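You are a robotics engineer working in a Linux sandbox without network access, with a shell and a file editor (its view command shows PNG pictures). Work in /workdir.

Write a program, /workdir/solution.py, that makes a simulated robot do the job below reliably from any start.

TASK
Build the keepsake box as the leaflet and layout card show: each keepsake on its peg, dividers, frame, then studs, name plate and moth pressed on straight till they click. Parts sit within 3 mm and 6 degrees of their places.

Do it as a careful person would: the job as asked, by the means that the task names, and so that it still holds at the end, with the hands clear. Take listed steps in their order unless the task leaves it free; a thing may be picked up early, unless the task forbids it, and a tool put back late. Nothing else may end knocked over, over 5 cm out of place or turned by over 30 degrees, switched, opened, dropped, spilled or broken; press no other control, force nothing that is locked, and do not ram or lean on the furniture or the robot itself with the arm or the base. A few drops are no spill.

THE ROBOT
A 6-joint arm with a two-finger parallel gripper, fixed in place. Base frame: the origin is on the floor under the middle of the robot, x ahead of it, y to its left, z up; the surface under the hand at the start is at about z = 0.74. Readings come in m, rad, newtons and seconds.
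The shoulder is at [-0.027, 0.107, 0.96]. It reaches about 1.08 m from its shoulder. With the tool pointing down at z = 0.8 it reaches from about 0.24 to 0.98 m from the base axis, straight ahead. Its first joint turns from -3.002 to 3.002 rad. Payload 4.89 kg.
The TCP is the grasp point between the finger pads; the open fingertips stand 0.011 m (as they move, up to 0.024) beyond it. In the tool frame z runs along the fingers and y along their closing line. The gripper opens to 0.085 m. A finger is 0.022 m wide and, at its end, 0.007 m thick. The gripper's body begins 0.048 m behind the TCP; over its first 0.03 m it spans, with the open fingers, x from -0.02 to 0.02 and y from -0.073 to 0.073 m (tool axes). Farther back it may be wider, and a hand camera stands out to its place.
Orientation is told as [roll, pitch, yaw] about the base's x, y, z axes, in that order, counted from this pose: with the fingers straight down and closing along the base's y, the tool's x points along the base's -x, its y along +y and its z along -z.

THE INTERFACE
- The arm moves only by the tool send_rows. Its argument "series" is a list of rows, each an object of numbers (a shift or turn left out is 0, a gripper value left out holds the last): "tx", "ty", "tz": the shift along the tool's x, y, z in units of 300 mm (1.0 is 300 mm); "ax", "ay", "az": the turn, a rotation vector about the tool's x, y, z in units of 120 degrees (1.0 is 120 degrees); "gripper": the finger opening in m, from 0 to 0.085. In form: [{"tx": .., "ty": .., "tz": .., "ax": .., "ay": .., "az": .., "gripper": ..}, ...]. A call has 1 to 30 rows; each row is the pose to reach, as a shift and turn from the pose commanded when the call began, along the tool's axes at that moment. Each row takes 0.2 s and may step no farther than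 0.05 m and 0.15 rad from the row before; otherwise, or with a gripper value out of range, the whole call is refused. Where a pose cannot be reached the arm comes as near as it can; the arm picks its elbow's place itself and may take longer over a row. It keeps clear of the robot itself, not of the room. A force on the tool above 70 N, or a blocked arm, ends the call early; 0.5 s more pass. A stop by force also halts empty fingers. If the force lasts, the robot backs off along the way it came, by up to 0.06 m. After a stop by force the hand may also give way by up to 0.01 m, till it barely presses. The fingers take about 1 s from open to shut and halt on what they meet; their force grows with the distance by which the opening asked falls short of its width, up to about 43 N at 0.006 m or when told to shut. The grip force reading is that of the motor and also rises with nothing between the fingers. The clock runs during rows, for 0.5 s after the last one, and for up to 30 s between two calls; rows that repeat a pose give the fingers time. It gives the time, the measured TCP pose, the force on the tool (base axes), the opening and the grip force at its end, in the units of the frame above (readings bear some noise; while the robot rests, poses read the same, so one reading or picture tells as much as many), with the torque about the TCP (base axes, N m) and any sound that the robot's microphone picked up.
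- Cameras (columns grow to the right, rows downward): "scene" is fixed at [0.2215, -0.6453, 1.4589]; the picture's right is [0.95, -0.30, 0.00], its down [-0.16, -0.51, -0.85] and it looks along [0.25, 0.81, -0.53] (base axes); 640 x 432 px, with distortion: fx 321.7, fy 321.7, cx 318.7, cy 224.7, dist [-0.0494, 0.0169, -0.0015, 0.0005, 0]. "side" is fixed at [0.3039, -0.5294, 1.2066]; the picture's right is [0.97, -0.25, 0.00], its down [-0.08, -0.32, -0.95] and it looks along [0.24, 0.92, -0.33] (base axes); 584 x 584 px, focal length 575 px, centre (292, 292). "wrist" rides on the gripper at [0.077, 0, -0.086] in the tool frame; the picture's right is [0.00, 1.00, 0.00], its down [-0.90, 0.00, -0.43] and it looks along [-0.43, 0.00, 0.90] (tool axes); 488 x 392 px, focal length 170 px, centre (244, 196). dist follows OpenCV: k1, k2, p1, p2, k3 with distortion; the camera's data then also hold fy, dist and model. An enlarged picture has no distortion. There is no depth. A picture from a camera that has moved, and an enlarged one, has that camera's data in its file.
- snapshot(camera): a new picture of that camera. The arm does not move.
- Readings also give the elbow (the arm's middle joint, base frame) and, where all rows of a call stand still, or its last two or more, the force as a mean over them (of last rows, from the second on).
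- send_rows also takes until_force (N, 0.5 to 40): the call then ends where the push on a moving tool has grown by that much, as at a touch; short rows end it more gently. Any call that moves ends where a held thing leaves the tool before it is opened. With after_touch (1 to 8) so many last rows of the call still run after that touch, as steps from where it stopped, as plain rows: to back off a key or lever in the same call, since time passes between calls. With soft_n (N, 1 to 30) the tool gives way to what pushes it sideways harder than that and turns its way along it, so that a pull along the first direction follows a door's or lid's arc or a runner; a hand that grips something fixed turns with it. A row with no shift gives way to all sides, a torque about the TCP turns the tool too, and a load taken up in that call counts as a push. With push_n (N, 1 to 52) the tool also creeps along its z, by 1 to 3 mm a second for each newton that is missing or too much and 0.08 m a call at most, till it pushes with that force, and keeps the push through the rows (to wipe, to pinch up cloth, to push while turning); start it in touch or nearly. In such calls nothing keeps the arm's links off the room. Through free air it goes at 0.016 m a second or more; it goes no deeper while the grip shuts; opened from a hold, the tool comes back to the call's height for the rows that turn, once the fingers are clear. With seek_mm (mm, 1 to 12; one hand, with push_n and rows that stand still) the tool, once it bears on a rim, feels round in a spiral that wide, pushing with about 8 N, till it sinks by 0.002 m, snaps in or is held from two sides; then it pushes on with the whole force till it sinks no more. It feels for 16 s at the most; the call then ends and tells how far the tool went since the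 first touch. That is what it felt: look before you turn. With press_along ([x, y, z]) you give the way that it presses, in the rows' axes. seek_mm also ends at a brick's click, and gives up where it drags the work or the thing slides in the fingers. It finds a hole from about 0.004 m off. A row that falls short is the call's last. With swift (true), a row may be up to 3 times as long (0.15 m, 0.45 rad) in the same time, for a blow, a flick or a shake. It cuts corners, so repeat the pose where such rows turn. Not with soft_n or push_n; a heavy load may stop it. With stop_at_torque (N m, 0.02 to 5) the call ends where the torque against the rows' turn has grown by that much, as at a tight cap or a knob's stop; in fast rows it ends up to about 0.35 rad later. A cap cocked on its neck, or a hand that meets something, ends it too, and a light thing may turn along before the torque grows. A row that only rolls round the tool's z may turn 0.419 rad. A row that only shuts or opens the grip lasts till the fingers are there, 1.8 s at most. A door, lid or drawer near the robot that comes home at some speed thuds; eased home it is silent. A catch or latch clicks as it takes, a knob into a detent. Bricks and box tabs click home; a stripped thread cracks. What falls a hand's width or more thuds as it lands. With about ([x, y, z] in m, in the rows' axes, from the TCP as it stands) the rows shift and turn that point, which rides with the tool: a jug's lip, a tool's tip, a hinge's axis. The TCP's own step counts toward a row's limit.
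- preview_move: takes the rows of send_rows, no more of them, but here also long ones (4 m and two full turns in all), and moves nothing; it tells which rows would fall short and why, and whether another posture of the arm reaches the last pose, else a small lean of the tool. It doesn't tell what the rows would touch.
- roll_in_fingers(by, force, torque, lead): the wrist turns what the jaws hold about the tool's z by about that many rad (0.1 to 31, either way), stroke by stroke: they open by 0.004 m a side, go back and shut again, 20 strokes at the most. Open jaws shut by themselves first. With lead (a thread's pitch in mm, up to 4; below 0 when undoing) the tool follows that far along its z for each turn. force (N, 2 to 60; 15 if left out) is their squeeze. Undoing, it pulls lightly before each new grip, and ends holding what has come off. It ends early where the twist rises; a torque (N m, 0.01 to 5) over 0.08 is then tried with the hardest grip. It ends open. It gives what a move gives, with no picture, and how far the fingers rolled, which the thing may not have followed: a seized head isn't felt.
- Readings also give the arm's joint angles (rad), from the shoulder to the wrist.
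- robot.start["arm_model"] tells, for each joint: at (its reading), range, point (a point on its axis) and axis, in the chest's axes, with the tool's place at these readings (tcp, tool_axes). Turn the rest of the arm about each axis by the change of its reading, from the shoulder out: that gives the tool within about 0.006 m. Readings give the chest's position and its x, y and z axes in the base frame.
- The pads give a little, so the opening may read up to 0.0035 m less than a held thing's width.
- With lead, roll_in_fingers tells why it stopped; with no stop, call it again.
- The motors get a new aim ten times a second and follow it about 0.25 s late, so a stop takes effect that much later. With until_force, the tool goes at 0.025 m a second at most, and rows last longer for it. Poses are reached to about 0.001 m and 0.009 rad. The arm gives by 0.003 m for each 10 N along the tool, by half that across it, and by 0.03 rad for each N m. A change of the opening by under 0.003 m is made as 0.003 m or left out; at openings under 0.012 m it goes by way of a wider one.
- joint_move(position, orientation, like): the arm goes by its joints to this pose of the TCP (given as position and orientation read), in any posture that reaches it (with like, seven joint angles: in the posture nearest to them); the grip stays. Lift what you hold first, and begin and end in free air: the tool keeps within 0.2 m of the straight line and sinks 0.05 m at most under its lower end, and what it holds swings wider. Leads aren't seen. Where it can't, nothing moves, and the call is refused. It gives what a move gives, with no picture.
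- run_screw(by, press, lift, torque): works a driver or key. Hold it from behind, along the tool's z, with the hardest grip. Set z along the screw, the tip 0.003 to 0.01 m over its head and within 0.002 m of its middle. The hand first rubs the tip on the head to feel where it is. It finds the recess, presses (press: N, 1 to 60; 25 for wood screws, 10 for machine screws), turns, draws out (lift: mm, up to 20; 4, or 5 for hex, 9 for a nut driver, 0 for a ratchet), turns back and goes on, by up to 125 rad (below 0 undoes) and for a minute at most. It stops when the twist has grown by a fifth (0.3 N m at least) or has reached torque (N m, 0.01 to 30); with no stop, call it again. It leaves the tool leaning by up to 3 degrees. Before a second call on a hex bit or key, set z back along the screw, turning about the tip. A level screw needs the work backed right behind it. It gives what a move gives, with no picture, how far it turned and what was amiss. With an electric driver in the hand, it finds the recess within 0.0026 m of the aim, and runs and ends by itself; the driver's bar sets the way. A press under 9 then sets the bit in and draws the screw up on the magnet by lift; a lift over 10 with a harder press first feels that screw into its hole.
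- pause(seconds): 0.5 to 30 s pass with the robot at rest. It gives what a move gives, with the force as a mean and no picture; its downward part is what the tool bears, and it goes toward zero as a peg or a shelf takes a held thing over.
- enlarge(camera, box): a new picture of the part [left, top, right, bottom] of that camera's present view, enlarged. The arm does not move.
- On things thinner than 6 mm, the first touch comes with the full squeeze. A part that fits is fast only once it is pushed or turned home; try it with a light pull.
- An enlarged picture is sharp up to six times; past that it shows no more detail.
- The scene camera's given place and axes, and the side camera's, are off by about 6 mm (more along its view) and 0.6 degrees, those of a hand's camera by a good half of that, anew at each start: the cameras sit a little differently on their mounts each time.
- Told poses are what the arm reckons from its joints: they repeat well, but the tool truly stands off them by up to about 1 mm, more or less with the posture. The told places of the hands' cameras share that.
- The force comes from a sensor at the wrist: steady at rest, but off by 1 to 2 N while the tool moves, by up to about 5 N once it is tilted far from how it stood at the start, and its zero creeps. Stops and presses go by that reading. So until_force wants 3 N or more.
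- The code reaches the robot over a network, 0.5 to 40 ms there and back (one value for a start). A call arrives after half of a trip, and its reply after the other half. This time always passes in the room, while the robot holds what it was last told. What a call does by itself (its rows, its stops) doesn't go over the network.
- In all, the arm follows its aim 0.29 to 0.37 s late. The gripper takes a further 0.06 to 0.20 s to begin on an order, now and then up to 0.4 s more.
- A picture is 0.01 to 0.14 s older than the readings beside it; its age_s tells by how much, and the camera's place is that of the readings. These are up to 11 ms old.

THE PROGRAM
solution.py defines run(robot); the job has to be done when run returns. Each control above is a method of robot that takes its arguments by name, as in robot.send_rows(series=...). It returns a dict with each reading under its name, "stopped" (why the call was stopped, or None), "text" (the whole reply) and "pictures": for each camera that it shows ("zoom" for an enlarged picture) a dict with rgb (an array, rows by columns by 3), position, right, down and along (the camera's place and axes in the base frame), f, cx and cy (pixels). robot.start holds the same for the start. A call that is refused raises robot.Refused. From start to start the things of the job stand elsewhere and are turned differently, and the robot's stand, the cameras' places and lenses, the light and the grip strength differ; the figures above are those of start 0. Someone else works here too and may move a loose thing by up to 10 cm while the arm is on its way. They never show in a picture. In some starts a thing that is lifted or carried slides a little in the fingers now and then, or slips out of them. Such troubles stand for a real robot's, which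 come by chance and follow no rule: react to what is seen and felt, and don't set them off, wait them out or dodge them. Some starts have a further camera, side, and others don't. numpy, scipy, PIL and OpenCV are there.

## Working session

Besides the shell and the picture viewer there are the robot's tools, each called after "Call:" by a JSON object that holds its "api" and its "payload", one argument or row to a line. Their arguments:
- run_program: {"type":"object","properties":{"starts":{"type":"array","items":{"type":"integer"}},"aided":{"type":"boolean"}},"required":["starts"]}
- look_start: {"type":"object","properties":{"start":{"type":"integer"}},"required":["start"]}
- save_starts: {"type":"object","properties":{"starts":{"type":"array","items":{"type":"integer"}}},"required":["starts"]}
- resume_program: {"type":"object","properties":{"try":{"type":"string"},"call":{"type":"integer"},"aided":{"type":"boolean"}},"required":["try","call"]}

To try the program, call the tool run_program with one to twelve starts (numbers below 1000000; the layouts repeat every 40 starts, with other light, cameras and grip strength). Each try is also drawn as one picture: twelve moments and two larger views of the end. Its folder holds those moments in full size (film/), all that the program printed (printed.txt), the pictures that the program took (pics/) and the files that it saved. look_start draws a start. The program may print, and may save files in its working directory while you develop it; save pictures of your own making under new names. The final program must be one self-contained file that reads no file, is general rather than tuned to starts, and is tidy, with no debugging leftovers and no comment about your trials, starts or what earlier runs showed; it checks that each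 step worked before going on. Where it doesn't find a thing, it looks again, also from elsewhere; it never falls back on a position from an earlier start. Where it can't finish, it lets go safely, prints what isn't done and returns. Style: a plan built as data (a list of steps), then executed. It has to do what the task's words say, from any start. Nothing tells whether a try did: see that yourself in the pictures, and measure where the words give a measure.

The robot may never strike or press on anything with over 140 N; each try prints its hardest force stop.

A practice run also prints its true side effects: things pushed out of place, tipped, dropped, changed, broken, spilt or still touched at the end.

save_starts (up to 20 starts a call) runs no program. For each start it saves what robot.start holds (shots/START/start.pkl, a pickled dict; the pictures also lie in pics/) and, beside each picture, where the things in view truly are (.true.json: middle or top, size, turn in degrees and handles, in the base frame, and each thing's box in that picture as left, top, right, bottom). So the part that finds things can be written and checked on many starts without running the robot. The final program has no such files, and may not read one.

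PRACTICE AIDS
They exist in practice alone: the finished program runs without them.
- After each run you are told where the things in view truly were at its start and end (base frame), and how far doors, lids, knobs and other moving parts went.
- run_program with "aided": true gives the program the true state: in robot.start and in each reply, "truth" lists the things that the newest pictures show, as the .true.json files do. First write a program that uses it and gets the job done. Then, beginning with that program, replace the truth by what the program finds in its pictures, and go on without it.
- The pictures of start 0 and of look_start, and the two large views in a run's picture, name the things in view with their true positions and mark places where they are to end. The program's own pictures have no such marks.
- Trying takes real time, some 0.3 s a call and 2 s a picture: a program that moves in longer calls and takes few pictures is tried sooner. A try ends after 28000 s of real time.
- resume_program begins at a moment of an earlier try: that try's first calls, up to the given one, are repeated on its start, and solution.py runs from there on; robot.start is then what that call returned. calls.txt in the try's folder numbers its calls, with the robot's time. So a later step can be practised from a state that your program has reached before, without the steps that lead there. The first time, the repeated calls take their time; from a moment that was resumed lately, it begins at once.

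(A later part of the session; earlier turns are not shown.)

View /workdir/pics/m.png

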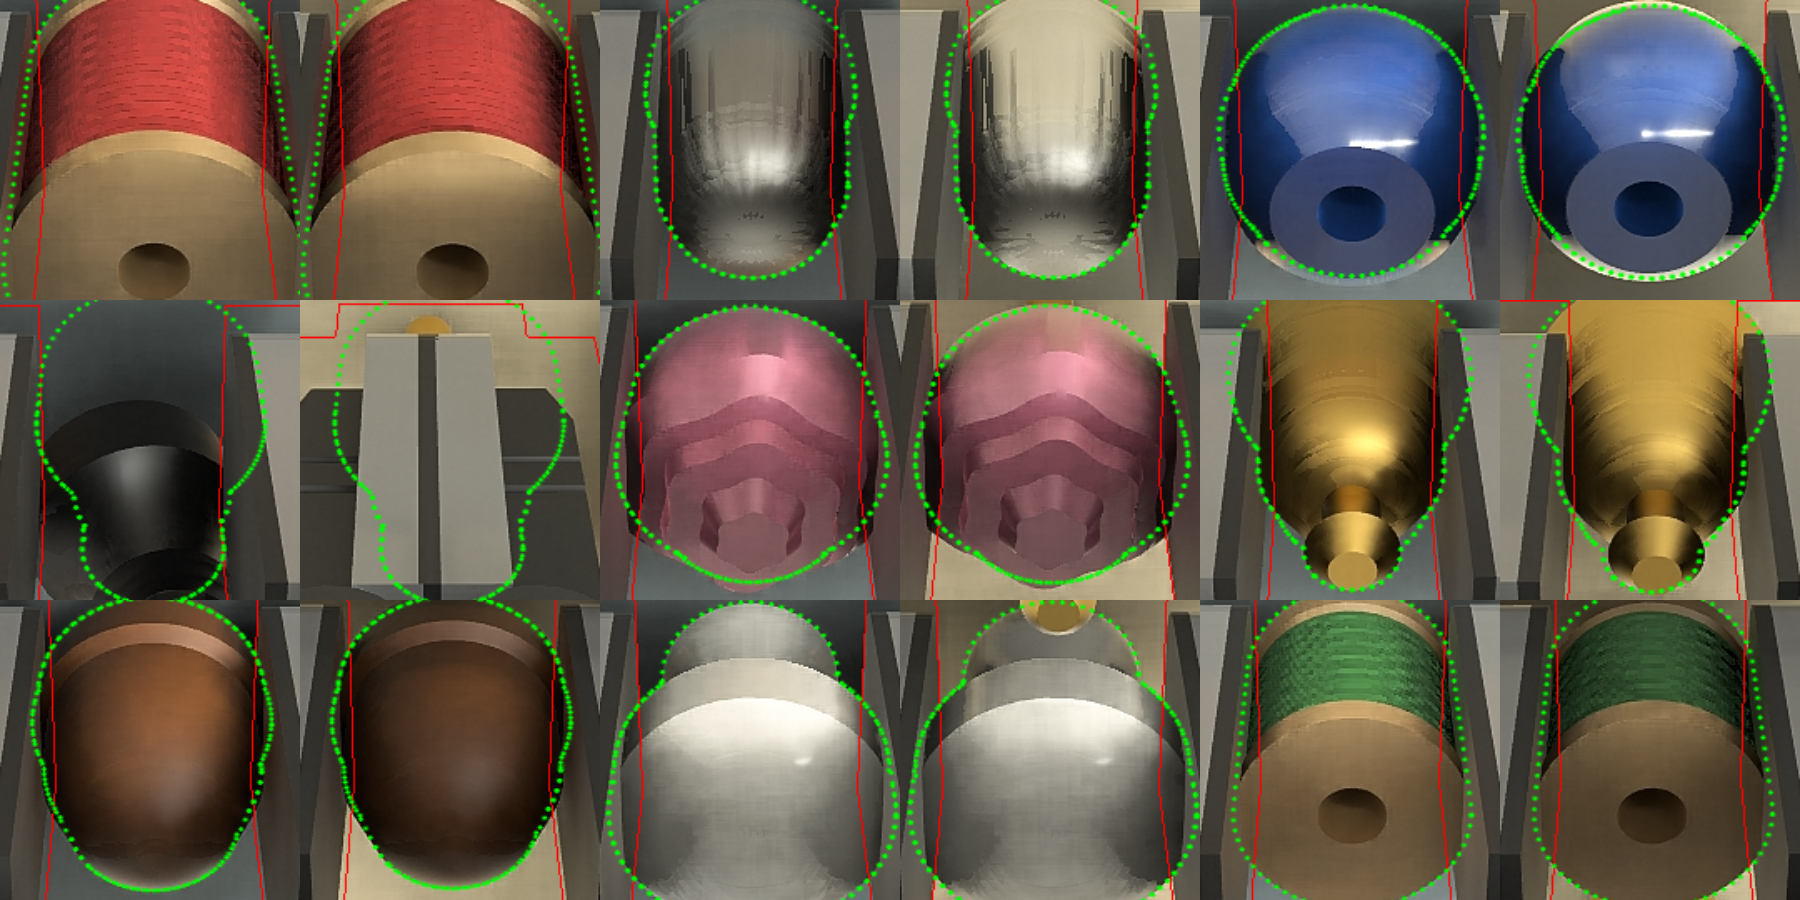

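```bash
cd /workdir/dev; ls -la; cat build.sh; cat p1_core.py
```

```text
total 132
drwxr-xr-x 2 agent agent  4096 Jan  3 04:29 .
drwxr-xr-x 8 agent agent  4096 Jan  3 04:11 ..
-rw-r--r-- 1 agent agent  3751 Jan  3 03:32 base0.py
-rwxr-xr-x 1 agent agent   184 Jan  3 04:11 build.sh
-rw-r--r-- 1 agent agent   598 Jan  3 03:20 g1.py
-rw-r--r-- 1 agent agent  1214 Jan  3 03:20 g2.py
-rw-r--r-- 1 agent agent  2038 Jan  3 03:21 g3.py
-rw-r--r-- 1 agent agent  1733 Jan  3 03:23 g4.py
-rw-r--r-- 1 agent agent  1296 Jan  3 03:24 g5.py
-rw-r--r-- 1 agent agent  2010 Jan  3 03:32 g6.py
-rw-r--r-- 1 agent agent  2822 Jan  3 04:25 lib.py
-rw-r--r-- 1 agent agent   758 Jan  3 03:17 mont.py
-rw-r--r-- 1 agent agent 14287 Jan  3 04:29 p1_core.py
-rw-r--r-- 1 agent agent 10670 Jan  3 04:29 p2_box.py
-rw-r--r-- 1 agent agent  5672 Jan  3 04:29 p3_table.py
-rw-r--r-- 1 agent agent  7322 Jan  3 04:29 p4_kinds.py
-rw-r--r-- 1 agent agent  4786 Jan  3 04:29 p5_bench.py
-rw-r--r-- 1 agent agent   452 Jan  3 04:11 shim.py
-rw-r--r-- 1 agent agent   395 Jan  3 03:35 show.py
-rw-r--r-- 1 agent agent   687 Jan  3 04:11 t_survey.py
-rw-r--r-- 1 agent agent  4143 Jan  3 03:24 v0.py
-rw-r--r-- 1 agent agent   272 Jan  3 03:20 x0.npy
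-rw-r--r-- 1 agent agent   208 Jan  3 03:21 x1.npy
#!/bin/bash
# build.sh [extra files]: concatenates the parts (and extras) into solution.py
cd /workdir/dev; cat p[0-9]_*.py "$@" > ../solution.py; python3 -m py_compile ../solution.py
"""Builds the keepsake box with the hand's camera and the wrist's force sensor.

Lengths are in mm and angles in rad. The box's axes: x along its length, y from its
label toward the leaflet, z up from the middle of its underside.
"""
from dataclasses import dataclass, field
from functools import lru_cache
from itertools import product

import cv2
import numpy as np
from scipy.spatial.transform import Rotation

X, Y, Z = np.eye(3)
DEG = np.pi / 180


class Trouble(Exception):
    """A step did not go as it should; it can be tried again."""


# ---------------------------------------------------------------- geometry

def turn(vector):
    return Rotation.from_rotvec(vector).as_matrix()


def rotvec(matrix):
    return Rotation.from_matrix(matrix).as_rotvec()


def wrap(angle, period=2 * np.pi):
    return (angle + period / 2) % period - period / 2


def unit(v):
    return v / np.maximum(np.linalg.norm(v, axis=-1, keepdims=True), 1e-9)


def level(angle):
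    """The level direction at this bearing."""
    return np.array([np.cos(angle), np.sin(angle), 0.0])


def bearing(v):
    return np.arctan2(v[1], v[0])


def apart(a, b):
    """The distance between two points, seen from above."""
    return np.hypot(a[0] - b[0], a[1] - b[1])


class Pose:
    """A place p and axes R. `a @ b` chains poses or maps points."""

    def __init__(self, p=(0, 0, 0), R=None):
        self.p = np.array(p, float)
        self.R = np.eye(3) if R is None else R

    def __matmul__(self, other):
        if isinstance(other, Pose):
            return Pose(self @ other.p, self.R @ other.R)
        return np.asarray(other, float) @ self.R.T + self.p

    def __add__(self, shift):
        return Pose(self.p + shift, self.R)

    def inv(self):
        return Pose(-self.R.T @ self.p, self.R.T)

    def at_height(self, z):
        return Pose((self.p[0], self.p[1], z), self.R)

    @property
    def yaw(self):
        return bearing(self.R[:, 0])


def flat(p, yaw=0.0):
    return Pose(p, turn(yaw * Z))


@dataclass
class Block:
    """A cuboid whose upright edges may be rounded."""
    pose: Pose
    half: np.ndarray
    radius: float = 0.0

    def moved(self, pose):
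        return Block(pose @ self.pose, self.half, self.radius)

    def corners(self):
        return self.pose @ (np.array(list(product((-1, 1), repeat=3))) * self.half)

    def skin(self, pitch):
        """Points all over its surface."""
        ticks = [np.linspace(-1, 1, int(np.ceil(2 * h / pitch)) + 1) for h in self.half]
        grid = np.stack(np.meshgrid(*ticks), -1).reshape(-1, 3)
        points = grid[np.abs(grid).max(1) > 0.999] * self.half
        if self.radius:
            core = np.clip(points[:, :2], self.radius - self.half[:2], self.half[:2] - self.radius)
            over = points[:, :2] - core
            length = np.maximum(np.linalg.norm(over, axis=1, keepdims=True), self.radius)
            points[:, :2] = core + over * self.radius / length
        return self.pose @ points

    def distance(self, points):
        """How far the points are outside it (below 0 inside)."""
        q = np.abs((points - self.pose.p) @ self.pose.R) - self.half
        side = outside(q[..., 0] + self.radius, q[..., 1] + self.radius) - self.radius
        return outside(side, q[..., 2])


def outside(a, b):
    return np.hypot(np.maximum(a, 0), np.maximum(b, 0)) + np.minimum(np.maximum(a, b), 0)


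def block(xs, ys, zs, radius=0.0):
    spans = np.array([xs, ys, zs], float)
    return Block(Pose(spans.mean(1)), np.ptp(spans, axis=1) / 2, radius)


def post(x, y, radius, zs):
    return block((x - radius, x + radius), (y - radius, y + radius), zs, radius)


# ---------------------------------------------------------------- the arm and its hand

DOWN = np.diag([-1.0, 1.0, -1.0])
SHOULDER = np.array([60.0, 0.0, 960.0])
ARM_LENGTH, ARM_OFFSET, WRIST_OFFSET, HAND_LENGTH = 812.0, 134.0, 100.0, 242.0
ROLL_LIMIT = 2.95
CAMERA = Pose((77, 0, -87), np.array([[0, 1, 0], [-0.9027, 0, -0.4303], [-0.4303, 0, 0.9027]]).T)
WIDEST = 85.0


def tool_axes(yaw, lean=0.0, side=0.0):
    """The tool's axes; a lean swings the fingertips away from the camera's side."""
    return Rotation.from_euler("xyz", (side, -lean, yaw)).as_matrix() @ DOWN


def posture(pose):
    """The arm's bearing, its stretch and the wrist's roll at this tool pose."""
    wrist = pose.p - HAND_LENGTH * pose.R[:, 2] - SHOULDER
    swing = bearing(wrist) - np.arcsin(min(1.0, ARM_OFFSET / np.hypot(*wrist[:2])))
    link = unit(np.cross(level(swing + np.pi / 2), pose.R[:, 2]))
    joint = wrist + WRIST_OFFSET * link
    roll = np.arctan2(-link @ pose.R[:, 1], link @ pose.R[:, 0])
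    return swing, np.hypot(joint @ level(swing), joint[2]), roll


def reachable(pose):
    _, stretch, roll = posture(pose)
    return 250 < stretch < ARM_LENGTH and abs(roll) < ROLL_LIMIT


def tip_length(gap):
    """How far the fingertips stand beyond the tool point."""
    return np.interp(gap, (0, 24, 40, 62, 85), (23.5, 23.5, 22.2, 17.8, 10.4))


def finger_blocks(gap):
    tip, inner = tip_length(gap), gap / 2
    blocks = []
    for s in (-1, 1):
        blocks += [block((-11, 11), (s * inner, s * (inner + 7.5)), (tip - 38, tip)),
                   block((-11, 11), (s * inner, s * (inner + 13.5)), (tip - 38, tip - 6)),
                   block((-19, 19), (s * inner, s * (inner + 16)), (tip - 56, tip - 38)),
                   block((-14, 14), (s * inner, s * (inner + 34)), (tip - 56, tip - 43)),
                   block((-20, 20), (s * 8, s * (inner / 2 + 44)), (-60, tip - 56))]
    return blocks


BODY_BLOCKS = [block((-20, 20), (-72, 72), (-100, -48)),
               post(0, 0, 39, (-280, -100)),
               block((-56, -30), (-22, 22), (-124, -83)),
               Block(CAMERA @ Pose((0, 0, -14)), np.array([15.0, 14.0, 13.0]))]


def path(start, goal, step):
    """Poses from start to goal; the wrist rolls the way that stays in its range."""
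    angles = []
    for pose in (start, goal):
        side, pitch, yaw = Rotation.from_matrix(pose.R @ DOWN).as_euler("xyz")
        swing = posture(pose)[0]
        angles.append(np.array([swing + wrap(yaw - swing), -pitch, side]))
    change = angles[1] - angles[0]
    count = max(1, int(np.ceil(max(np.linalg.norm(goal.p - start.p) / step, np.abs(change).sum() / 0.14))))
    return [Pose(start.p + (goal.p - start.p) * t, tool_axes(*(angles[0] + change * t)))
            for t in np.arange(1, count + 1) / count]


class Hand:
    """Moves the tool to poses in the base frame and keeps the latest readings."""

    def __init__(self, robot):
        self.robot = robot
        self.read(robot.start)
        self.aim = self.pose

    def read(self, reply):
        self.pose = Pose(1000 * np.array(reply["position"]),
                         Rotation.from_euler("xyz", reply["orientation"]).as_matrix() @ DOWN)
        self.gap = 1000 * reply["finger_gap"]
        self.force = np.array(reply["ft_force"])
        self.clicked = "snap" in reply["text"] or "click" in reply["text"]
        self.stopped = reply["stopped"]

    def send(self, poses, gap=None, **options):
        """Runs through the poses; False if the robot stopped on the way."""
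        for first in range(0, len(poses), 20):
            part = poses[first:first + 20]
            rows = []
            for pose in part:
                step = self.aim.inv() @ pose
                values = np.r_[step.p / 300, rotvec(step.R) / (120 * DEG)]
                rows.append(dict(zip(("tx", "ty", "tz", "ax", "ay", "az"), map(float, values))))
                if gap is not None:
                    rows[-1]["gripper"] = float(gap) / 1000
            self.read(self.robot.send_rows(series=rows, **options))
            self.aim = self.pose if self.stopped else part[-1]
            if self.stopped:
                return False
        return True

    def move(self, *goals, step=40, gap=None):
        poses = [self.aim]
        for goal in goals:
            poses += path(poses[-1], goal, step)
        if not self.send(poses[1:] + poses[-1:], gap):
            raise Trouble("a move was stopped: " + self.stopped)

    def settle(self, goal):
        """Goes to the goal exactly. The arm ignores very small steps, so it comes from aside."""
        for _ in range(3):
            aside = Pose(goal.p + 3 * Z, turn(0.025 * Z) @ goal.R)
            self.move(aside, aside, goal)
            self.aim = self.pose
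            miss = goal.inv() @ self.pose
            if np.linalg.norm(miss.p) < 0.5 and np.linalg.norm(rotvec(miss.R)) < 0.004:
                break

    def feel(self, goal, force, step=5):
        """Goes slowly toward the goal; True if it met this force before it got there."""
        if self.send(path(self.aim, goal, step), until_force=force):
            return False
        if "force" not in self.stopped:
            raise Trouble("a move was stopped: " + self.stopped)
        return True

    def grip(self, gap):
        self.send([self.aim], gap)


# ---------------------------------------------------------------- the hand's camera

PICTURE = np.array([488.0, 392.0])
FOCAL = 169.5


class View:
    """One picture with the place it was taken from."""

    def __init__(self, picture, hand, eye):
        self.eye, self.tool, self.gap = eye, hand.pose, hand.gap
        axes = np.array([picture["right"], picture["down"], picture["along"]]).T
        self.told = Pose(1000 * np.array(picture["position"]), turn(rotvec(axes)))
        self.f = picture["f"]
        self.centre = np.array([picture["cx"], picture["cy"]]) - 0.5
        self.rgb = picture["rgb"]
        self.smooth = cv2.GaussianBlur(self.rgb.astype(np.float32), (0, 0), 0.8)
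        self.open = np.ones(self.rgb.shape[:2], np.uint8)
        for part in finger_blocks(hand.gap) + BODY_BLOCKS[:1]:
            self.cover(Block(self.tool @ part.pose, part.half + 1.0).corners())

    @property
    def pose(self):
        return self.told @ self.eye.error

    def cover(self, corners):
        """Marks what lies behind this convex body as hidden."""
        hull = cv2.convexHull(np.clip(self.project(corners), -3e4, 3e4).astype(np.int32))
        cv2.fillConvexPoly(self.open, hull, 0)

    def project(self, points):
        pose = self.pose
        q = (np.asarray(points) - pose.p) @ pose.R
        return self.centre + self.f * q[..., :2] / np.maximum(q[..., 2:], 1.0)

    def scale(self, point):
        """Pixels to a mm at this point."""
        pose = self.pose
        return self.f / max((point - pose.p) @ pose.R[:, 2], 1.0)

    def sample(self, uv, image=None):
        uv = np.asarray(uv, np.float32)
        grid = uv.reshape(-1, uv.shape[-2], 2)
        values = cv2.remap(self.smooth if image is None else image, grid, None, cv2.INTER_LINEAR)
        return values.reshape(uv.shape[:-1] + values.shape[2:])

    def sees(self, uv):
        return self.sample(uv, self.open) > 0

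    def edges(self, uv, normals, reach, key=None):
        """The strongest edge along each normal within reach. With a key, the colour
        weighted by it has to fall along the normal."""
        steps = np.linspace(-1, 1, 2 * int(min(reach, 15) * 2 + 2) + 1) * (reach + 1)
        line = uv[:, None] + steps[:, None] * normals[:, None]
        along = normals[:, None, ::-1] * (1, -1)
        colours = sum(self.sample(line + k * along) for k in (-1.2, 0, 1.2)) / 3
        fall = (colours[:, :-2] - colours[:, 2:]) / (steps[2] - steps[0])
        strength = np.linalg.norm(fall, axis=2) if key is None else fall @ unit(np.array(key, float))
        steps = steps[1:-1]
        best = 1 + np.argmax((strength * np.exp(-0.5 * (steps / reach) ** 2))[:, 1:-1], 1)
        a, b, c = (strength[np.arange(len(uv)), best + k] for k in (-1, 0, 1))
        peak = np.clip(0.5 * (a - c) / np.minimum(a - 2 * b + c, -1e-6), -1, 1)
        offset = steps[best] + peak * (steps[1] - steps[0])
        seen = self.sees(line).all(1)
        return uv + offset[:, None] * normals, seen, seen & (b > 2.5) & (b >= a) & (b >= c)


@dataclass
class Sheet:
    """A level grid of square cells around a pose, to see pictures from above."""
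    pose: Pose
    size: tuple
    cell: float

    def point(self, column, row):
        shape = np.array(self.size) // self.cell
        x, y = (column - (shape[0] - 1) / 2) * self.cell, (row - (shape[1] - 1) / 2) * self.cell
        return self.pose @ np.stack([x, y, np.zeros_like(x)], -1)

    def points(self):
        return self.point(*np.meshgrid(*(np.arange(s // self.cell) for s in self.size)))

    def value(self, image, point):
        """What an image on this grid holds at the point; 0 beyond the grid."""
        column, row = ((self.pose.inv() @ point)[:2] + np.array(self.size) / 2) // self.cell
        return image[int(row), int(column)] if 0 <= row < image.shape[0] and 0 <= column < image.shape[1] else 0

    def draw(self, view):
        """The view's colours on the grid, and which cells it shows."""
        uv = view.project(self.points())
        return view.sample(uv), view.sample(uv, cv2.erode(view.open, np.ones((3, 3)), borderValue=0)) > 0


class Eye:
    """The hand's camera; `error` is how it truly sits, counted from how it is told."""

    def __init__(self, robot, hand):
        self.robot, self.hand = robot, hand
        self.error = Pose()

    def wide(self):
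        return View(self.robot.snapshot(camera="wrist")["pictures"]["wrist"], self.hand, self)

    def close(self, points):
        """An enlarged picture that takes in these points."""
        q = (self.hand.pose @ CAMERA @ self.error).inv() @ np.array(points)
        uv = np.clip(PICTURE / 2 + FOCAL * q[:, :2] / np.maximum(q[:, 2:], 1.0), 0, PICTURE)
        half = PICTURE / 2 * np.clip((np.ptp(uv, axis=0) / PICTURE).max(), 1 / 6, 0.98)
        middle = np.clip((uv.min(0) + uv.max(0)) / 2, half, PICTURE - half)
        box = [float(v) for v in np.r_[middle - half, middle + half]]
        return View(self.robot.enlarge(camera="wrist", box=box)["pictures"]["zoom"], self.hand, self)

    def near(self, point, radius):
        return self.close(point + radius * np.r_[np.eye(3)[:2], -np.eye(3)[:2]])


def camera_at(point, axes):
    """The tool pose with these axes that puts the camera at this point."""
    return Pose(point - axes @ CAMERA.p, axes)
```

```bash
cd /workdir/dev; cat p2_box.py
```

```text
# ---------------------------------------------------------------- fitting shapes to pictures

class Wire:
    """Straight edges of a thing, each as (from, to, outward direction)."""

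    def __init__(self, lines, key=None, pitch=4.0):
        self.key = key
        rows = []
        for a, b, out in lines:
            a, b = np.array(a, float), np.array(b, float)
            count = max(3, int(np.linalg.norm(b - a) / pitch))
            rows += [(a + (b - a) * t, unit(b - a), out) for t in (np.arange(count) + 0.5) / count]
        self.points, self.tangents, self.outward = np.array(rows, float).transpose(1, 0, 2)

    def outline(self, view, pose):
        """Points on its edges, and their outward normals in the picture."""
        uv = view.project(pose @ self.points)
        along = unit(view.project(pose @ (self.points + 0.1 * self.tangents)) - uv)
        normals = along[:, ::-1] * (1, -1)
        outward = view.project(pose @ (self.points + 0.1 * self.outward)) - uv
        return self.points, normals * np.sign((normals * outward).sum(1, keepdims=True))


class Body:
    """A thing made of convex pieces, each given by its corners."""

    def __init__(self, pieces, key=None, pitch=1.0, above=-1.0):
        self.pieces, self.key, self.pitch, self.above = [np.array(p, float) for p in pieces], key, pitch, above
        self.points = np.vstack(self.pieces)

    def hulls(self, view, pose):
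        for piece in self.pieces:
            uv = np.clip(view.project(pose @ piece), -3e3, 3e3).astype(np.float32)
            ring = cv2.convexHull(uv, returnPoints=False)[:, 0]
            yield piece[ring], uv[ring]

    def mask(self, view, pose):
        mask = np.zeros(view.open.shape, np.uint8)
        for _, uv in self.hulls(view, pose):
            cv2.fillConvexPoly(mask, np.round(uv * 8).astype(np.int32), 1, shift=3)
        return mask

    def outline(self, view, pose):
        """Points on its silhouette, and their outward normals in the picture."""
        points, normals = [], []
        for corners, uv in self.hulls(view, pose):
            sides = np.roll(uv, -1, 0) - uv
            run = np.r_[0, np.cumsum(np.linalg.norm(sides, axis=1))]
            at = np.arange(0, run[-1], self.pitch * view.scale(pose.p))
            i = np.searchsorted(run, at, "right") - 1
            t = ((at - run[i]) / (run[i + 1] - run[i]))[:, None]
            points.append(corners[i] * (1 - t) + np.roll(corners, -1, 0)[i] * t)
            normals.append(unit(sides[i])[:, ::-1] * (1, -1))
        points, normals = np.vstack(points), np.vstack(normals)
        outer = view.sample(view.project(pose @ points) + 1.6 * normals, self.mask(view, pose)) == 0
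        outer &= points[:, 2] > self.above
        return points[outer], normals[outer]


def rectangle(hx, hy, z, sign=1, trim=0.0):
    """A level rectangle's sides; with sign -1 the thing lies outside it."""
    return ([((trim - hx, s * hy, z), (hx - trim, s * hy, z), sign * s * Y) for s in (-1, 1)] +
            [((s * hx, trim - hy, z), (s * hx, hy - trim, z), sign * s * X) for s in (-1, 1)])


def prism(plan, zs):
    return [(x, y, z) for x, y in plan for z in zs]


def lathe(profile, **options):
    """A round body from its (radius, height) pairs."""
    circle = np.array([level(a) for a in np.arange(48) * np.pi / 24])
    rings = [r * circle + z * Z for r, z in profile]
    return Body([np.vstack(pair) for pair in zip(rings, rings[1:])], **options)


def nudged(pose, change):
    """The pose shifted by change[:3] and turned about itself by change[3:] in hundredths."""
    return Pose(pose.p + change[:3], turn(change[3:] / 100) @ pose.R)


class Match:
    """The edges that one view shows near a shape's outline."""

    def __init__(self, view, shape, pose, reach):
        points, normals = shape.outline(view, pose)
        self.view, self.scale = view, view.scale(pose.p)
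        edges, seen, good = view.edges(view.project(pose @ points), normals,
                                       max(reach * self.scale, 1.5), shape.key)
        self.points, self.normals, self.edges = points[good], normals[good], edges[good]
        self.seen = seen.sum()

    def misses(self, pose):
        """How far the edges lie outside the outline, in mm."""
        return ((self.edges - self.view.project(pose @ self.points)) * self.normals).sum(1) / self.scale


def solve(misses, count, scale):
    """Gauss-Newton steps from zero in which misses well over the scale count little."""
    x = np.zeros(count)
    base = misses(x)
    slopes = np.array([misses(0.01 * e) - base for e in np.eye(count)]).T / 0.01
    for soft in (4, 2, 1, 1, 1):
        weighted = slopes.T / (1 + (base / (soft * scale)) ** 2)
        x -= np.linalg.solve(weighted @ slopes + 0.02 * np.eye(count), weighted @ base + 0.02 * x)
        base = misses(x)
    return x


def fit(views, shape, pose, freedom, reaches):
    """Lays the shape's outline on the edges in the views. `freedom` holds the changes
    allowed, one a row. Gives the pose and the share of the visible outline that fits."""
    for reach in reaches:
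        matches = [Match(view, shape, pose, reach) for view in views]
        if sum(len(m.points) for m in matches) < 8:
            return pose, 0.0
        change = solve(lambda x: np.concatenate([m.misses(nudged(pose, x @ freedom)) for m in matches]),
                       len(freedom), reach / 5)
        pose = nudged(pose, change @ freedom)
    close = sum((np.abs(m.misses(pose)) < max(0.5, 0.7 / m.scale)).sum() for m in matches)
    return pose, close / sum(m.seen for m in matches)


def best_fit(views, shape, poses, freedom, reaches):
    return max((fit(views, shape, pose, freedom, reaches) for pose in poses), key=lambda found: found[1])


def around(pose, step):
    return [pose + pose.R @ (x, y, 0) for x, y in product((0, -step, step), repeat=2)]


FREE = np.eye(6)
SLIDE, SLIDE_AND_TURN, STAY_LEVEL = FREE[:2], FREE[[0, 1, 5]], FREE[[0, 1, 2, 5]]


def spot(sheet, feature, pattern, reach, yaws):
    """Where on the sheet the feature looks most like pattern(x, y), which is nan where
    it does not matter. Gives that pose and the likeness."""
    n = int(reach / sheet.cell)
    x, y = np.meshgrid(*[np.arange(-n, n + 1) * sheet.cell] * 2)
    feature = cv2.copyMakeBorder(feature.astype(np.float32), n, n, n, n, cv2.BORDER_REPLICATE)
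    best = (sheet.pose, -1.0)
    for yaw in yaws:
        wanted = pattern(x * np.cos(yaw) + y * np.sin(yaw), y * np.cos(yaw) - x * np.sin(yaw))
        known = np.isfinite(wanted).astype(np.float32)
        wanted = np.nan_to_num(wanted - np.nanmean(wanted)).astype(np.float32)
        total, square, common = (cv2.matchTemplate(a, b, cv2.TM_CCORR)
                                 for a, b in ((feature, known), (feature ** 2, known), (feature, wanted)))
        spread = np.maximum(square - total ** 2 / known.sum(), 0) + 0.05 * feature.var() * known.sum()
        _, score, _, (column, row) = cv2.minMaxLoc(common / np.sqrt(spread * (wanted ** 2).sum()))
        if score > best[1]:
            best = (flat(sheet.point(np.array(column), np.array(row)), sheet.pose.yaw + yaw), score)
    return best


# ---------------------------------------------------------------- the box

TABLE = 740.0
FLOOR, RIM, PEG_TOP, FRAME_TOP, PIN_TOP = 6.0, 37.5, 14.5, 49.5, 57.5
BOX_RIM = Wire(rectangle(111, 91, RIM, trim=4) + rectangle(95, 75, RIM, sign=-1, trim=4), key=(0, 0, 1))
BOX_CORNERS = block((-124, 124), (-104, 104), (RIM, RIM)).corners()
PINS = list(product((-100, 0, 100), (-80, 80)))
PEGS = list(product((-64, 0, 64), (-51, 0, 51)))
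BOX_WALLS = ([block((-111, 111), (s * 75, s * 91), (0, RIM)) for s in (-1, 1)] +
             [block((s * 95, s * 111), (-91, 91), (0, RIM)) for s in (-1, 1)])
BOX_BLOCKS = (BOX_WALLS + [block((-111, 111), (-91, 91), (0, FLOOR))] +
              [block((-61, 61), (s * 91, s * 105), (0, 9)) for s in (-1, 1)] +
              [block((s * 111, s * 125), (-41, 41), (0, 9)) for s in (-1, 1)] +
              [post(x, y, 2.5, (RIM, PIN_TOP)) for x, y in PINS] +
              [post(x, y, 2.5, (FLOOR, PEG_TOP)) for x, y in PEGS])
PEG = lathe([(2.5, -8.5), (2.5, -1.5), (1.5, 0)], key=(0, 0, -1), pitch=0.4, above=-7)
PIN = lathe([(2.5, -8.5), (2.5, -1.5), (1.5, 0)], key=(1, 0, -1), pitch=0.4, above=-6)
HIGH = 410.0


def rim_pattern(x, y):
    out = np.maximum(np.abs(x) - 111, np.abs(y) - 91)
    return np.where(out < 25, np.interp(out, (-22, -14, -2, 2), (0.6, 1, 1, 0)), np.nan)


def spot_box(view):
    """The best match for the box's white rim in a view, and the likeness."""
    sheet = Sheet(Pose((*view.pose.p[:2], TABLE + RIM)), (1000, 1000), 4.0)
    colours, shown = sheet.draw(view)
    pale = np.sqrt(colours.min(2))
    rim, score = spot(sheet, np.where(shown, pale, np.median(pale[shown])), rim_pattern, 170,
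                      np.arange(0, 180, 3) * DEG)
    return rim.at_height(TABLE), score


def find_box(hand, eye):
    """Looks down from high up, farther and farther to the sides, till it sees the box."""
    start = bearing(hand.pose.p)
    hand.move(hand.pose.at_height(max(hand.pose.p[2], TABLE + HIGH + CAMERA.p[2])))
    for radius, swing in product((600, 480), (0, -25, 25, -50, 50, -75, 75)):
        way = start + swing * DEG
        hand.move(camera_at(radius * level(way) + (TABLE + HIGH) * Z, tool_axes(way)))
        box, score = spot_box(eye.wide())
        if score > 0.5:
            box, share = best_fit([eye.close(box @ BOX_CORNERS)], BOX_RIM, around(box, 6), STAY_LEVEL, (7, 4, 2))
            if share > 0.6:
                return flat((*box.p[:2], TABLE), box.yaw + np.pi * (box.R[:, 1] @ box.p < 0))
    raise Trouble("the box was not found")


def calibrate(eye, views, box):
    """Finds how the camera sits, and the box's exact pose, from several views of the rim."""
    seen_at = [best_fit([view], BOX_RIM, around(box, 8), STAY_LEVEL, (7, 4, 2))[0] for view in views]
    for reach in (2.5, 1.5, 1.0):
        matches = [Match(view, BOX_RIM, pose, reach) for view, pose in zip(views, seen_at)]
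        error = eye.error

        def misses(x):
            eye.error = nudged(error, x[:6])
            trial = nudged(box, x[6:10] @ STAY_LEVEL)
            return np.concatenate([m.misses(trial) - x[10] for m in matches])

        x = solve(misses, 11, reach ** 2 / 5)
        eye.error, box = nudged(error, x[:6]), nudged(box, x[6:10] @ STAY_LEVEL)
        seen_at = [box] * len(views)
    print('cal', eye.error.p.round(2), (rotvec(eye.error.R) * 1000).round(1), box.p.round(2), round(box.yaw / DEG, 2), 'bias %.2f' % x[10],
          [round(float(np.mean(abs(m.misses(box)) < .5)), 2) for m in matches])
    return box
```

```bash
cd /workdir/dev; cat p3_table.py p4_kinds.py
```

```text
# ---------------------------------------------------------------- telling things from the table

BOARD_SLOPE = 64 * DEG
RACK_SLOTS = np.array([-52.5, -17.5, 17.5, 52.5])


def tones(rgb):
    """Colours as brightness, warmth and greenness; a change of light only adds to them."""
    r, g, b = np.moveaxis(np.log(np.asarray(rgb, np.float32) + 6), -1, 0)
    return np.stack([(r + g + b) / 3, r - b, g - (r + b) / 2], -1)


def disc(radius):
    return cv2.getStructuringElement(cv2.MORPH_ELLIPSE, (2 * int(radius) + 1,) * 2)


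def against_table(colours, shown, table_tone, cell):
    """The tones counted from those of the bare table nearby, and where they stand out."""
    tone = tones(colours)
    bare = shown & (np.linalg.norm(tone[..., 1:] - table_tone[1:], axis=2) < 0.11)
    if bare.sum() < 100:
        return tone - table_tone, shown
    ground = np.median(tone[bare], axis=0)
    bare &= np.abs(tone[..., 0] - ground[0]) < 0.5
    for width in (40, 14):
        size = tuple(max(2, int(n * cell / 4)) for n in bare.shape[::-1])
        sums = np.dstack([(tone - ground) * bare[..., None], bare]).astype(np.float32)
        sums = cv2.GaussianBlur(cv2.resize(sums, size, interpolation=cv2.INTER_AREA), (0, 0), width / 4)
        sums = cv2.resize(sums, bare.shape[::-1])
        ground = ground + sums[..., :3] / (sums[..., 3:] + 0.02)
        differs = tone - ground
        hue = np.linalg.norm(differs[..., 1:], axis=2)
        bare = shown & (hue < 0.09) & (differs[..., 0] < 0.18) & (differs[..., 0] > -0.3)
    return differs, shown & ((hue > 0.13) | (differs[..., 0] > 0.2) | (differs[..., 0] < -0.45))


@dataclass(eq=False)
class Blob:
    """A small thing seen on the table, not yet named."""
    pose: Pose
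    size: np.ndarray
    area: float
    tone: np.ndarray
    slant: float
    is_not: set = field(default_factory=set)

    def block(self):
        half = np.maximum(self.size / 2, 10)
        return Block(self.pose, np.r_[half, 19], 0.8 * half.min())


def find_blobs(view, sheet, differs, stands_out, usable):
    """The small patches that stand out and lie well inside the usable part of the sheet."""
    mask = cv2.morphologyEx(stands_out.astype(np.uint8), cv2.MORPH_CLOSE, disc(2.5 / sheet.cell))
    mask = cv2.morphologyEx(mask, cv2.MORPH_OPEN, disc(2 / sheet.cell))
    inside = cv2.erode(usable.astype(np.uint8), disc(2), borderValue=0)
    blobs = []
    for contour in cv2.findContours(mask, cv2.RETR_EXTERNAL, cv2.CHAIN_APPROX_NONE)[0]:
        area = cv2.contourArea(contour) * sheet.cell ** 2
        if not 60 < area < 2200 or not inside[contour[:, 0, 1], contour[:, 0, 0]].all():
            continue
        patch = cv2.drawContours(np.zeros_like(mask), [contour], 0, 1, -1) > 0
        points = sheet.point(*np.nonzero(patch)[::-1])
        middle = points.mean(0)
        pose = flat(middle, bearing(np.linalg.eigh(np.cov(points[:, :2].T))[1][:, 1]))
        size = np.ptp(pose.inv() @ points, axis=0)[:2]
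        if size[0] < 80 and size[1] > 7:
            blobs.append(Blob(pose, size, area, differs[patch].mean(0), apart(middle, view.pose.p) / (view.pose.p - middle)[2]))
    return blobs


def overview(sheet, views, table_tone):
    """Joins views: where bare table was seen, and the tones in the nearest view."""
    points = sheet.points()
    bare, nearest, joined = np.zeros(points.shape[:2], np.uint8), np.inf, 0
    for view in views:
        colours, shown = sheet.draw(view)
        differs, stands_out = against_table(colours, shown, table_tone, sheet.cell)
        bare |= cv2.morphologyEx((shown & ~stands_out).astype(np.uint8), cv2.MORPH_OPEN, disc(3))
        distance = np.linalg.norm(points - view.pose.p, axis=2) + 1e4 * ~shown
        joined = np.where((distance < nearest)[..., None], differs, joined)
        nearest = np.minimum(nearest, distance)
    _, labels, stats, _ = cv2.connectedComponentsWithStats(bare)
    return bare & (stats[labels, cv2.CC_STAT_AREA] * sheet.cell ** 2 > 10000), joined


def find_boards(sheet, bare, differs):
    """The leaflet and the card: long straight feet of big pale things that face the robot."""
    depth = int(60 / sheet.cell)
    hides = cv2.dilate(bare, np.ones((depth, 1)), anchor=(0, 0)) == 0
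    pale = cv2.dilate(differs[..., 0], np.ones((6, 1)), anchor=(0, 0)) > 0.3
    rows, columns = np.nonzero((bare[:-1] > 0) & hides[1:] & pale[1:])
    feet = sheet.point(columns, rows)
    feet = feet[np.abs((sheet.pose.inv() @ feet)[:, 1] - 150) < 150]
    boards = []
    while len(feet):
        lines = [flat(p, sheet.pose.yaw + a * DEG) for p in feet[::10] for a in range(-36, 37)]
        line = max(lines, key=lambda line: (np.abs((feet - line.p) @ line.R[:, 1]) < 3).sum())
        x, y, _ = (line.inv() @ feet).T
        run = np.sort(x[np.abs(y) < 5])
        run = max(np.split(run, 1 + np.flatnonzero(np.diff(run) > 40)), key=len)
        if len(run) * sheet.cell < 120:
            break
        feet = feet[(np.abs(y) > 12) | (x < run[0]) | (x > run[-1])]
        ends = (run[0] - 5, run[-1] + 5)
        boards += [block(ends, (0, 300), (-25, 0)).moved(line @ Pose(R=turn(BOARD_SLOPE * X))),
                   block(ends, (0, 200), (0, 4)).moved(line)]
    return boards


def frame_pattern(x, y):
    out = np.maximum(np.abs(x) - 111, np.abs(y) - 91)
    return np.where((out < 14) & (out > -40), (out < 0) & (out > -22), np.nan)


def rack_pattern(x, y):
    slot = np.abs(y[..., None] - RACK_SLOTS).min(-1) < 4
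    return np.where((np.abs(x) < 78) & (np.abs(y) < 85), np.where((np.abs(x) < 22) & (np.abs(y) < 66), 1, 0.8 * slot), np.nan)


def tealness(differs):
    return np.clip(-differs[..., 1], 0, 0.3) * (differs[..., 2] > 0.1)


# ---------------------------------------------------------------- the parts

@dataclass
class Grip:
    """A way to hold a part: the tool's pose in the part's axes."""
    pose: Pose
    width: float
    play: float = 12.0
    cost: float = 0.0
    exact: bool = True
    rock: float = 0.0


def pinch(point, yaw, lean, width, inset=11.0, **options):
    """A grip in which the fingertips' edge passes through the point, `inset` from its lower end."""
    axes = tool_axes(yaw, lean)
    return Grip(Pose(point - axes @ (np.copysign(11 - inset, lean), 0, tip_length(width)), axes), width, **options)


def low_pinches(height, yaws, width, shifts=(0,), cost=0.0, exact=True):
    """Grips of a low thing, upright ones and leaning ones for reaching far."""
    for yaw, lean, shift, play in product(yaws, (0, 15, 25, 35, 45, -15, -30, -45), shifts, (12, 6)):
        inset = min(11, 2 / max(abs(np.sin(lean * DEG)), 0.01))
        point = shift * level(yaw) + (height + inset * abs(np.sin(lean * DEG))) * Z
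        yield pinch(point, yaw, lean * DEG, width, inset, play=play, exact=exact and lean == 0 and shift == 0,
                    cost=cost + abs(lean) / 8 + abs(shift) / 2 + (12 - play) / 2)


@dataclass(eq=False)
class Kind:
    """A sort of part. Its origin is the middle of its underside."""
    name: str
    shape: Body
    blocks: list
    grips: list
    turns: int
    looks: tuple = ()

    @property
    def middle(self):
        return self.shape.points[:, 2].max() / 2 * Z

    def unlikeness(self, blob):
        seen = np.r_[blob.tone, np.sqrt(blob.area)]
        return min(np.linalg.norm((seen - look) / (0.16, 0.07, 0.04, 3.0)) for look in self.looks)

    def poses_like(self, pose):
        return [pose @ flat((0, 0, 0), 2 * np.pi * k / self.turns) for k in range(self.turns)]


@dataclass(eq=False)
class Part:
    kind: Kind
    pose: Pose

    def blocks(self):
        return [b.moved(self.pose) for b in self.kind.blocks]


ROUND = 24


def round_kind(name, profile, width, looks, tips=1.5):
    blocks = [post(0, 0, max(r, s), (low, high)) for (r, low), (s, high) in zip(profile, profile[1:]) if high > low]
    yaws = np.arange(ROUND) * 2 * np.pi / ROUND
    return Kind(name, lathe(profile), blocks, list(low_pinches(tips, yaws, width, (0, -6, 6))), ROUND, looks)


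def divider_kind(name, length):
    grips = []
    for yaw, lean, shift, rock, depth in product((0, np.pi), (0, -20, 20, -35, 35), (0, -32, 32, -50, 50, -66, 66),
                                                 (0, -4, 4), (12, 9)):
        point = (shift, 0, 31 - depth + 3 * abs(np.sin(lean * DEG)))
        grips.append(pinch(np.array(point), yaw, lean * DEG, 3, play=9, rock=rock * DEG,
                           cost=abs(lean) / 6 + abs(shift) / 12 + abs(rock) + (12 - depth)))
    slab = block((-length / 2, length / 2), (-1.5, 1.5), (0, 31))
    return Kind(name, Body([slab.corners()], key=(1, 0, -1)), [slab], grips, 2)


def frame_kind():
    rails = ([block((-111, 111), (s * 69, s * 91), (0, 12)) for s in (-1, 1)] +
             [block((s * 89, s * 111), (-91, 91), (0, 12)) for s in (-1, 1)])
    grips = []
    for side, flip, shift, lean in product(range(4), (0, np.pi), (0, -30, 30), (0, -20, 20)):
        point = flat((0, 0, 0), side * np.pi / 2) @ (shift, 100 if side % 2 else 80, 1.5 + 11 * abs(np.sin(lean * DEG)))
        grips.append(pinch(point, side * np.pi / 2 + flip, lean * DEG, 22, play=14, exact=lean == 0,
                           cost=3 * (side % 2) + abs(shift) / 8 + abs(lean) / 8))
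    return Kind("frame", Body([r.corners() for r in rails], key=(-1, 1, 0), pitch=3), rails, grips, 2)


def plate_kind():
    plan = [np.array((sx * 27, sy * 4.7)) + 4.5 * level(a)[:2] * (sx, sy)
            for sx, sy, a in product((-1, 1), (-1, 1), np.linspace(0, np.pi / 2, 5))]
    grips = [*low_pinches(1.5, (0, np.pi), 18.6, (0, -12, 12, -24, 24)),
             *low_pinches(1.5, (-np.pi / 2, np.pi / 2), 63, cost=2, exact=False)]
    return Kind("name plate", Body([prism(plan, (0, 9))], key=(1, 0, -1)), [block((-32, 32), (-9.5, 9.5), (0, 9))],
                grips, 1, [(0.2, 0.55, -0.04, 37)])


def moth_kind():
    fore = [(1, 0), (2.5, 7), (6, 11.1), (11, 14.1), (17.3, 15.7), (19.8, 13), (20, 8.1), (17.5, 3.4), (14, -0.4)]
    hind = [(1, -1), (14, -0.4), (16.3, -4.4), (16.3, -8.4), (13, -12.1), (9, -13.4), (4.5, -10.9), (1.5, -6.9)]
    wings = [prism(np.array(wing) * (s, 1), (10, 11.5)) for wing in (fore, hind) for s in (-1, 1)]
    trunk = prism([(0, -10.4), (-1.8, 0), (1.8, 0), (-1.8, 10.5), (1.8, 10.5), (0, 11.3)], (10, 13))
    hub = lathe([(6.5, 0), (6.5, 9)]).points
    grips = [*low_pinches(1.5, (0, np.pi), 29.6),
             *low_pinches(1.5, (-np.pi / 2, np.pi / 2), 40.5, (-6, 6), cost=2, exact=False)]
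    for grip in grips:
        grip.pose += 1.2 * Y
    return Kind("moth", Body(wings + [trunk, hub], key=(1, 0, -1)),
                [block((-20, 20), (-13.5, 16), (8, 13), 4), post(0, 0, 6.5, (0, 8))], grips, 1, [(-0.25, 0.79, 0.14, 31)])


REEL = round_kind("reel", [(12, 0), (12, 28)], 24, [(0.2, 0.58, -0.03, 28)])
THIMBLE = round_kind("thimble", [(10, 0), (10, 3), (9.2, 3.6), (8.3, 17), (7, 20.5), (4, 22.5), (0, 23)], 18.2,
                     [(0.35, 0.14, -0.01, 13), (0, 0.1, 0, 20)], tips=4)
BEAD = round_kind("bead", [(7, 0), (9.5, 2.5), (11.3, 6), (12, 10), (11.3, 14), (9.5, 17.5), (7, 20)], 23.8,
                  [(-0.08, -0.6, -0.1, 23)])
PAWN = round_kind("pawn", [(11, 0), (11, 8), (7, 12), (4.8, 17), (7, 18.5), (3.5, 20.5), (6, 23.5), (6, 26), (2.5, 29)],
                  22, [(-0.75, 0.09, -0.02, 19)])
FLOWER = round_kind("flower", [(8, 0), (11.3, 6), (12, 14), (8, 18), (8, 20), (4, 23)], 23.5, [(0.25, 0.33, -0.25, 24.5)])
BELL = round_kind("bell", [(12, 0), (11.5, 2), (8.8, 7), (8.3, 15), (6.5, 19.5), (2.5, 21.5), (2.5, 24.5), (4, 26), (2, 28)],
                  17.7, [(-0.33, 0.7, 0.14, 21.5)], tips=6.5)
ACORN = round_kind("acorn", [(8, 0), (10.7, 3), (11, 8), (9.6, 9), (9.5, 15), (7, 22), (2, 26), (0, 27)], 21.8,
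                   [(-0.32, 0.68, -0.04, 22)])
PULL = round_kind("pull", [(8.5, 0), (8.5, 3), (6.5, 8), (7, 12), (12, 15), (12, 21), (8, 23.5), (0, 25)], 23.5,
                  [(0.7, 0.13, -0.01, 23)])
BOBBIN = round_kind("bobbin", [(10, 0), (10, 21)], 20, [(0.15, 0.45, 0.09, 23)])
STUD = round_kind("stud", [(8, 0), (8, 8), (4, 10), (0, 11)], 16.1, [(0.42, 0.13, -0.01, 13.5)])
LONG, SHORT = divider_kind("long divider", 199), divider_kind("short divider", 159)
FRAME, PLATE, MOTH = frame_kind(), plate_kind(), moth_kind()
SMALL_KINDS = (REEL, THIMBLE, BEAD, PAWN, FLOWER, BELL, ACORN, PULL, BOBBIN, STUD, PLATE, MOTH)


def lettering_score(view, pose):
    """How well the name plate's lettering reads if the plate lies at this pose."""
    colours, _ = Sheet(pose @ Pose(9 * Z), (55, 9), 0.25).draw(view)
    letters = []
    for letter in "KEEPSAKES":
        canvas = np.zeros((80, 80), np.float32)
        cv2.putText(canvas, letter, (10, 65), cv2.FONT_HERSHEY_SIMPLEX, 2, 1.0, 11)
        x, y, w, h = cv2.boundingRect(canvas.astype(np.uint8))
        letters.append(cv2.resize(canvas[y:y + h, x - 2:x + w + 2], (22 if letter == "E" else 26, 36)))
    wanted = cv2.resize(np.hstack(letters), colours.shape[1::-1])[::-1]
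    return np.corrcoef(wanted.ravel(), colours[..., 2].ravel())[0, 1]
```

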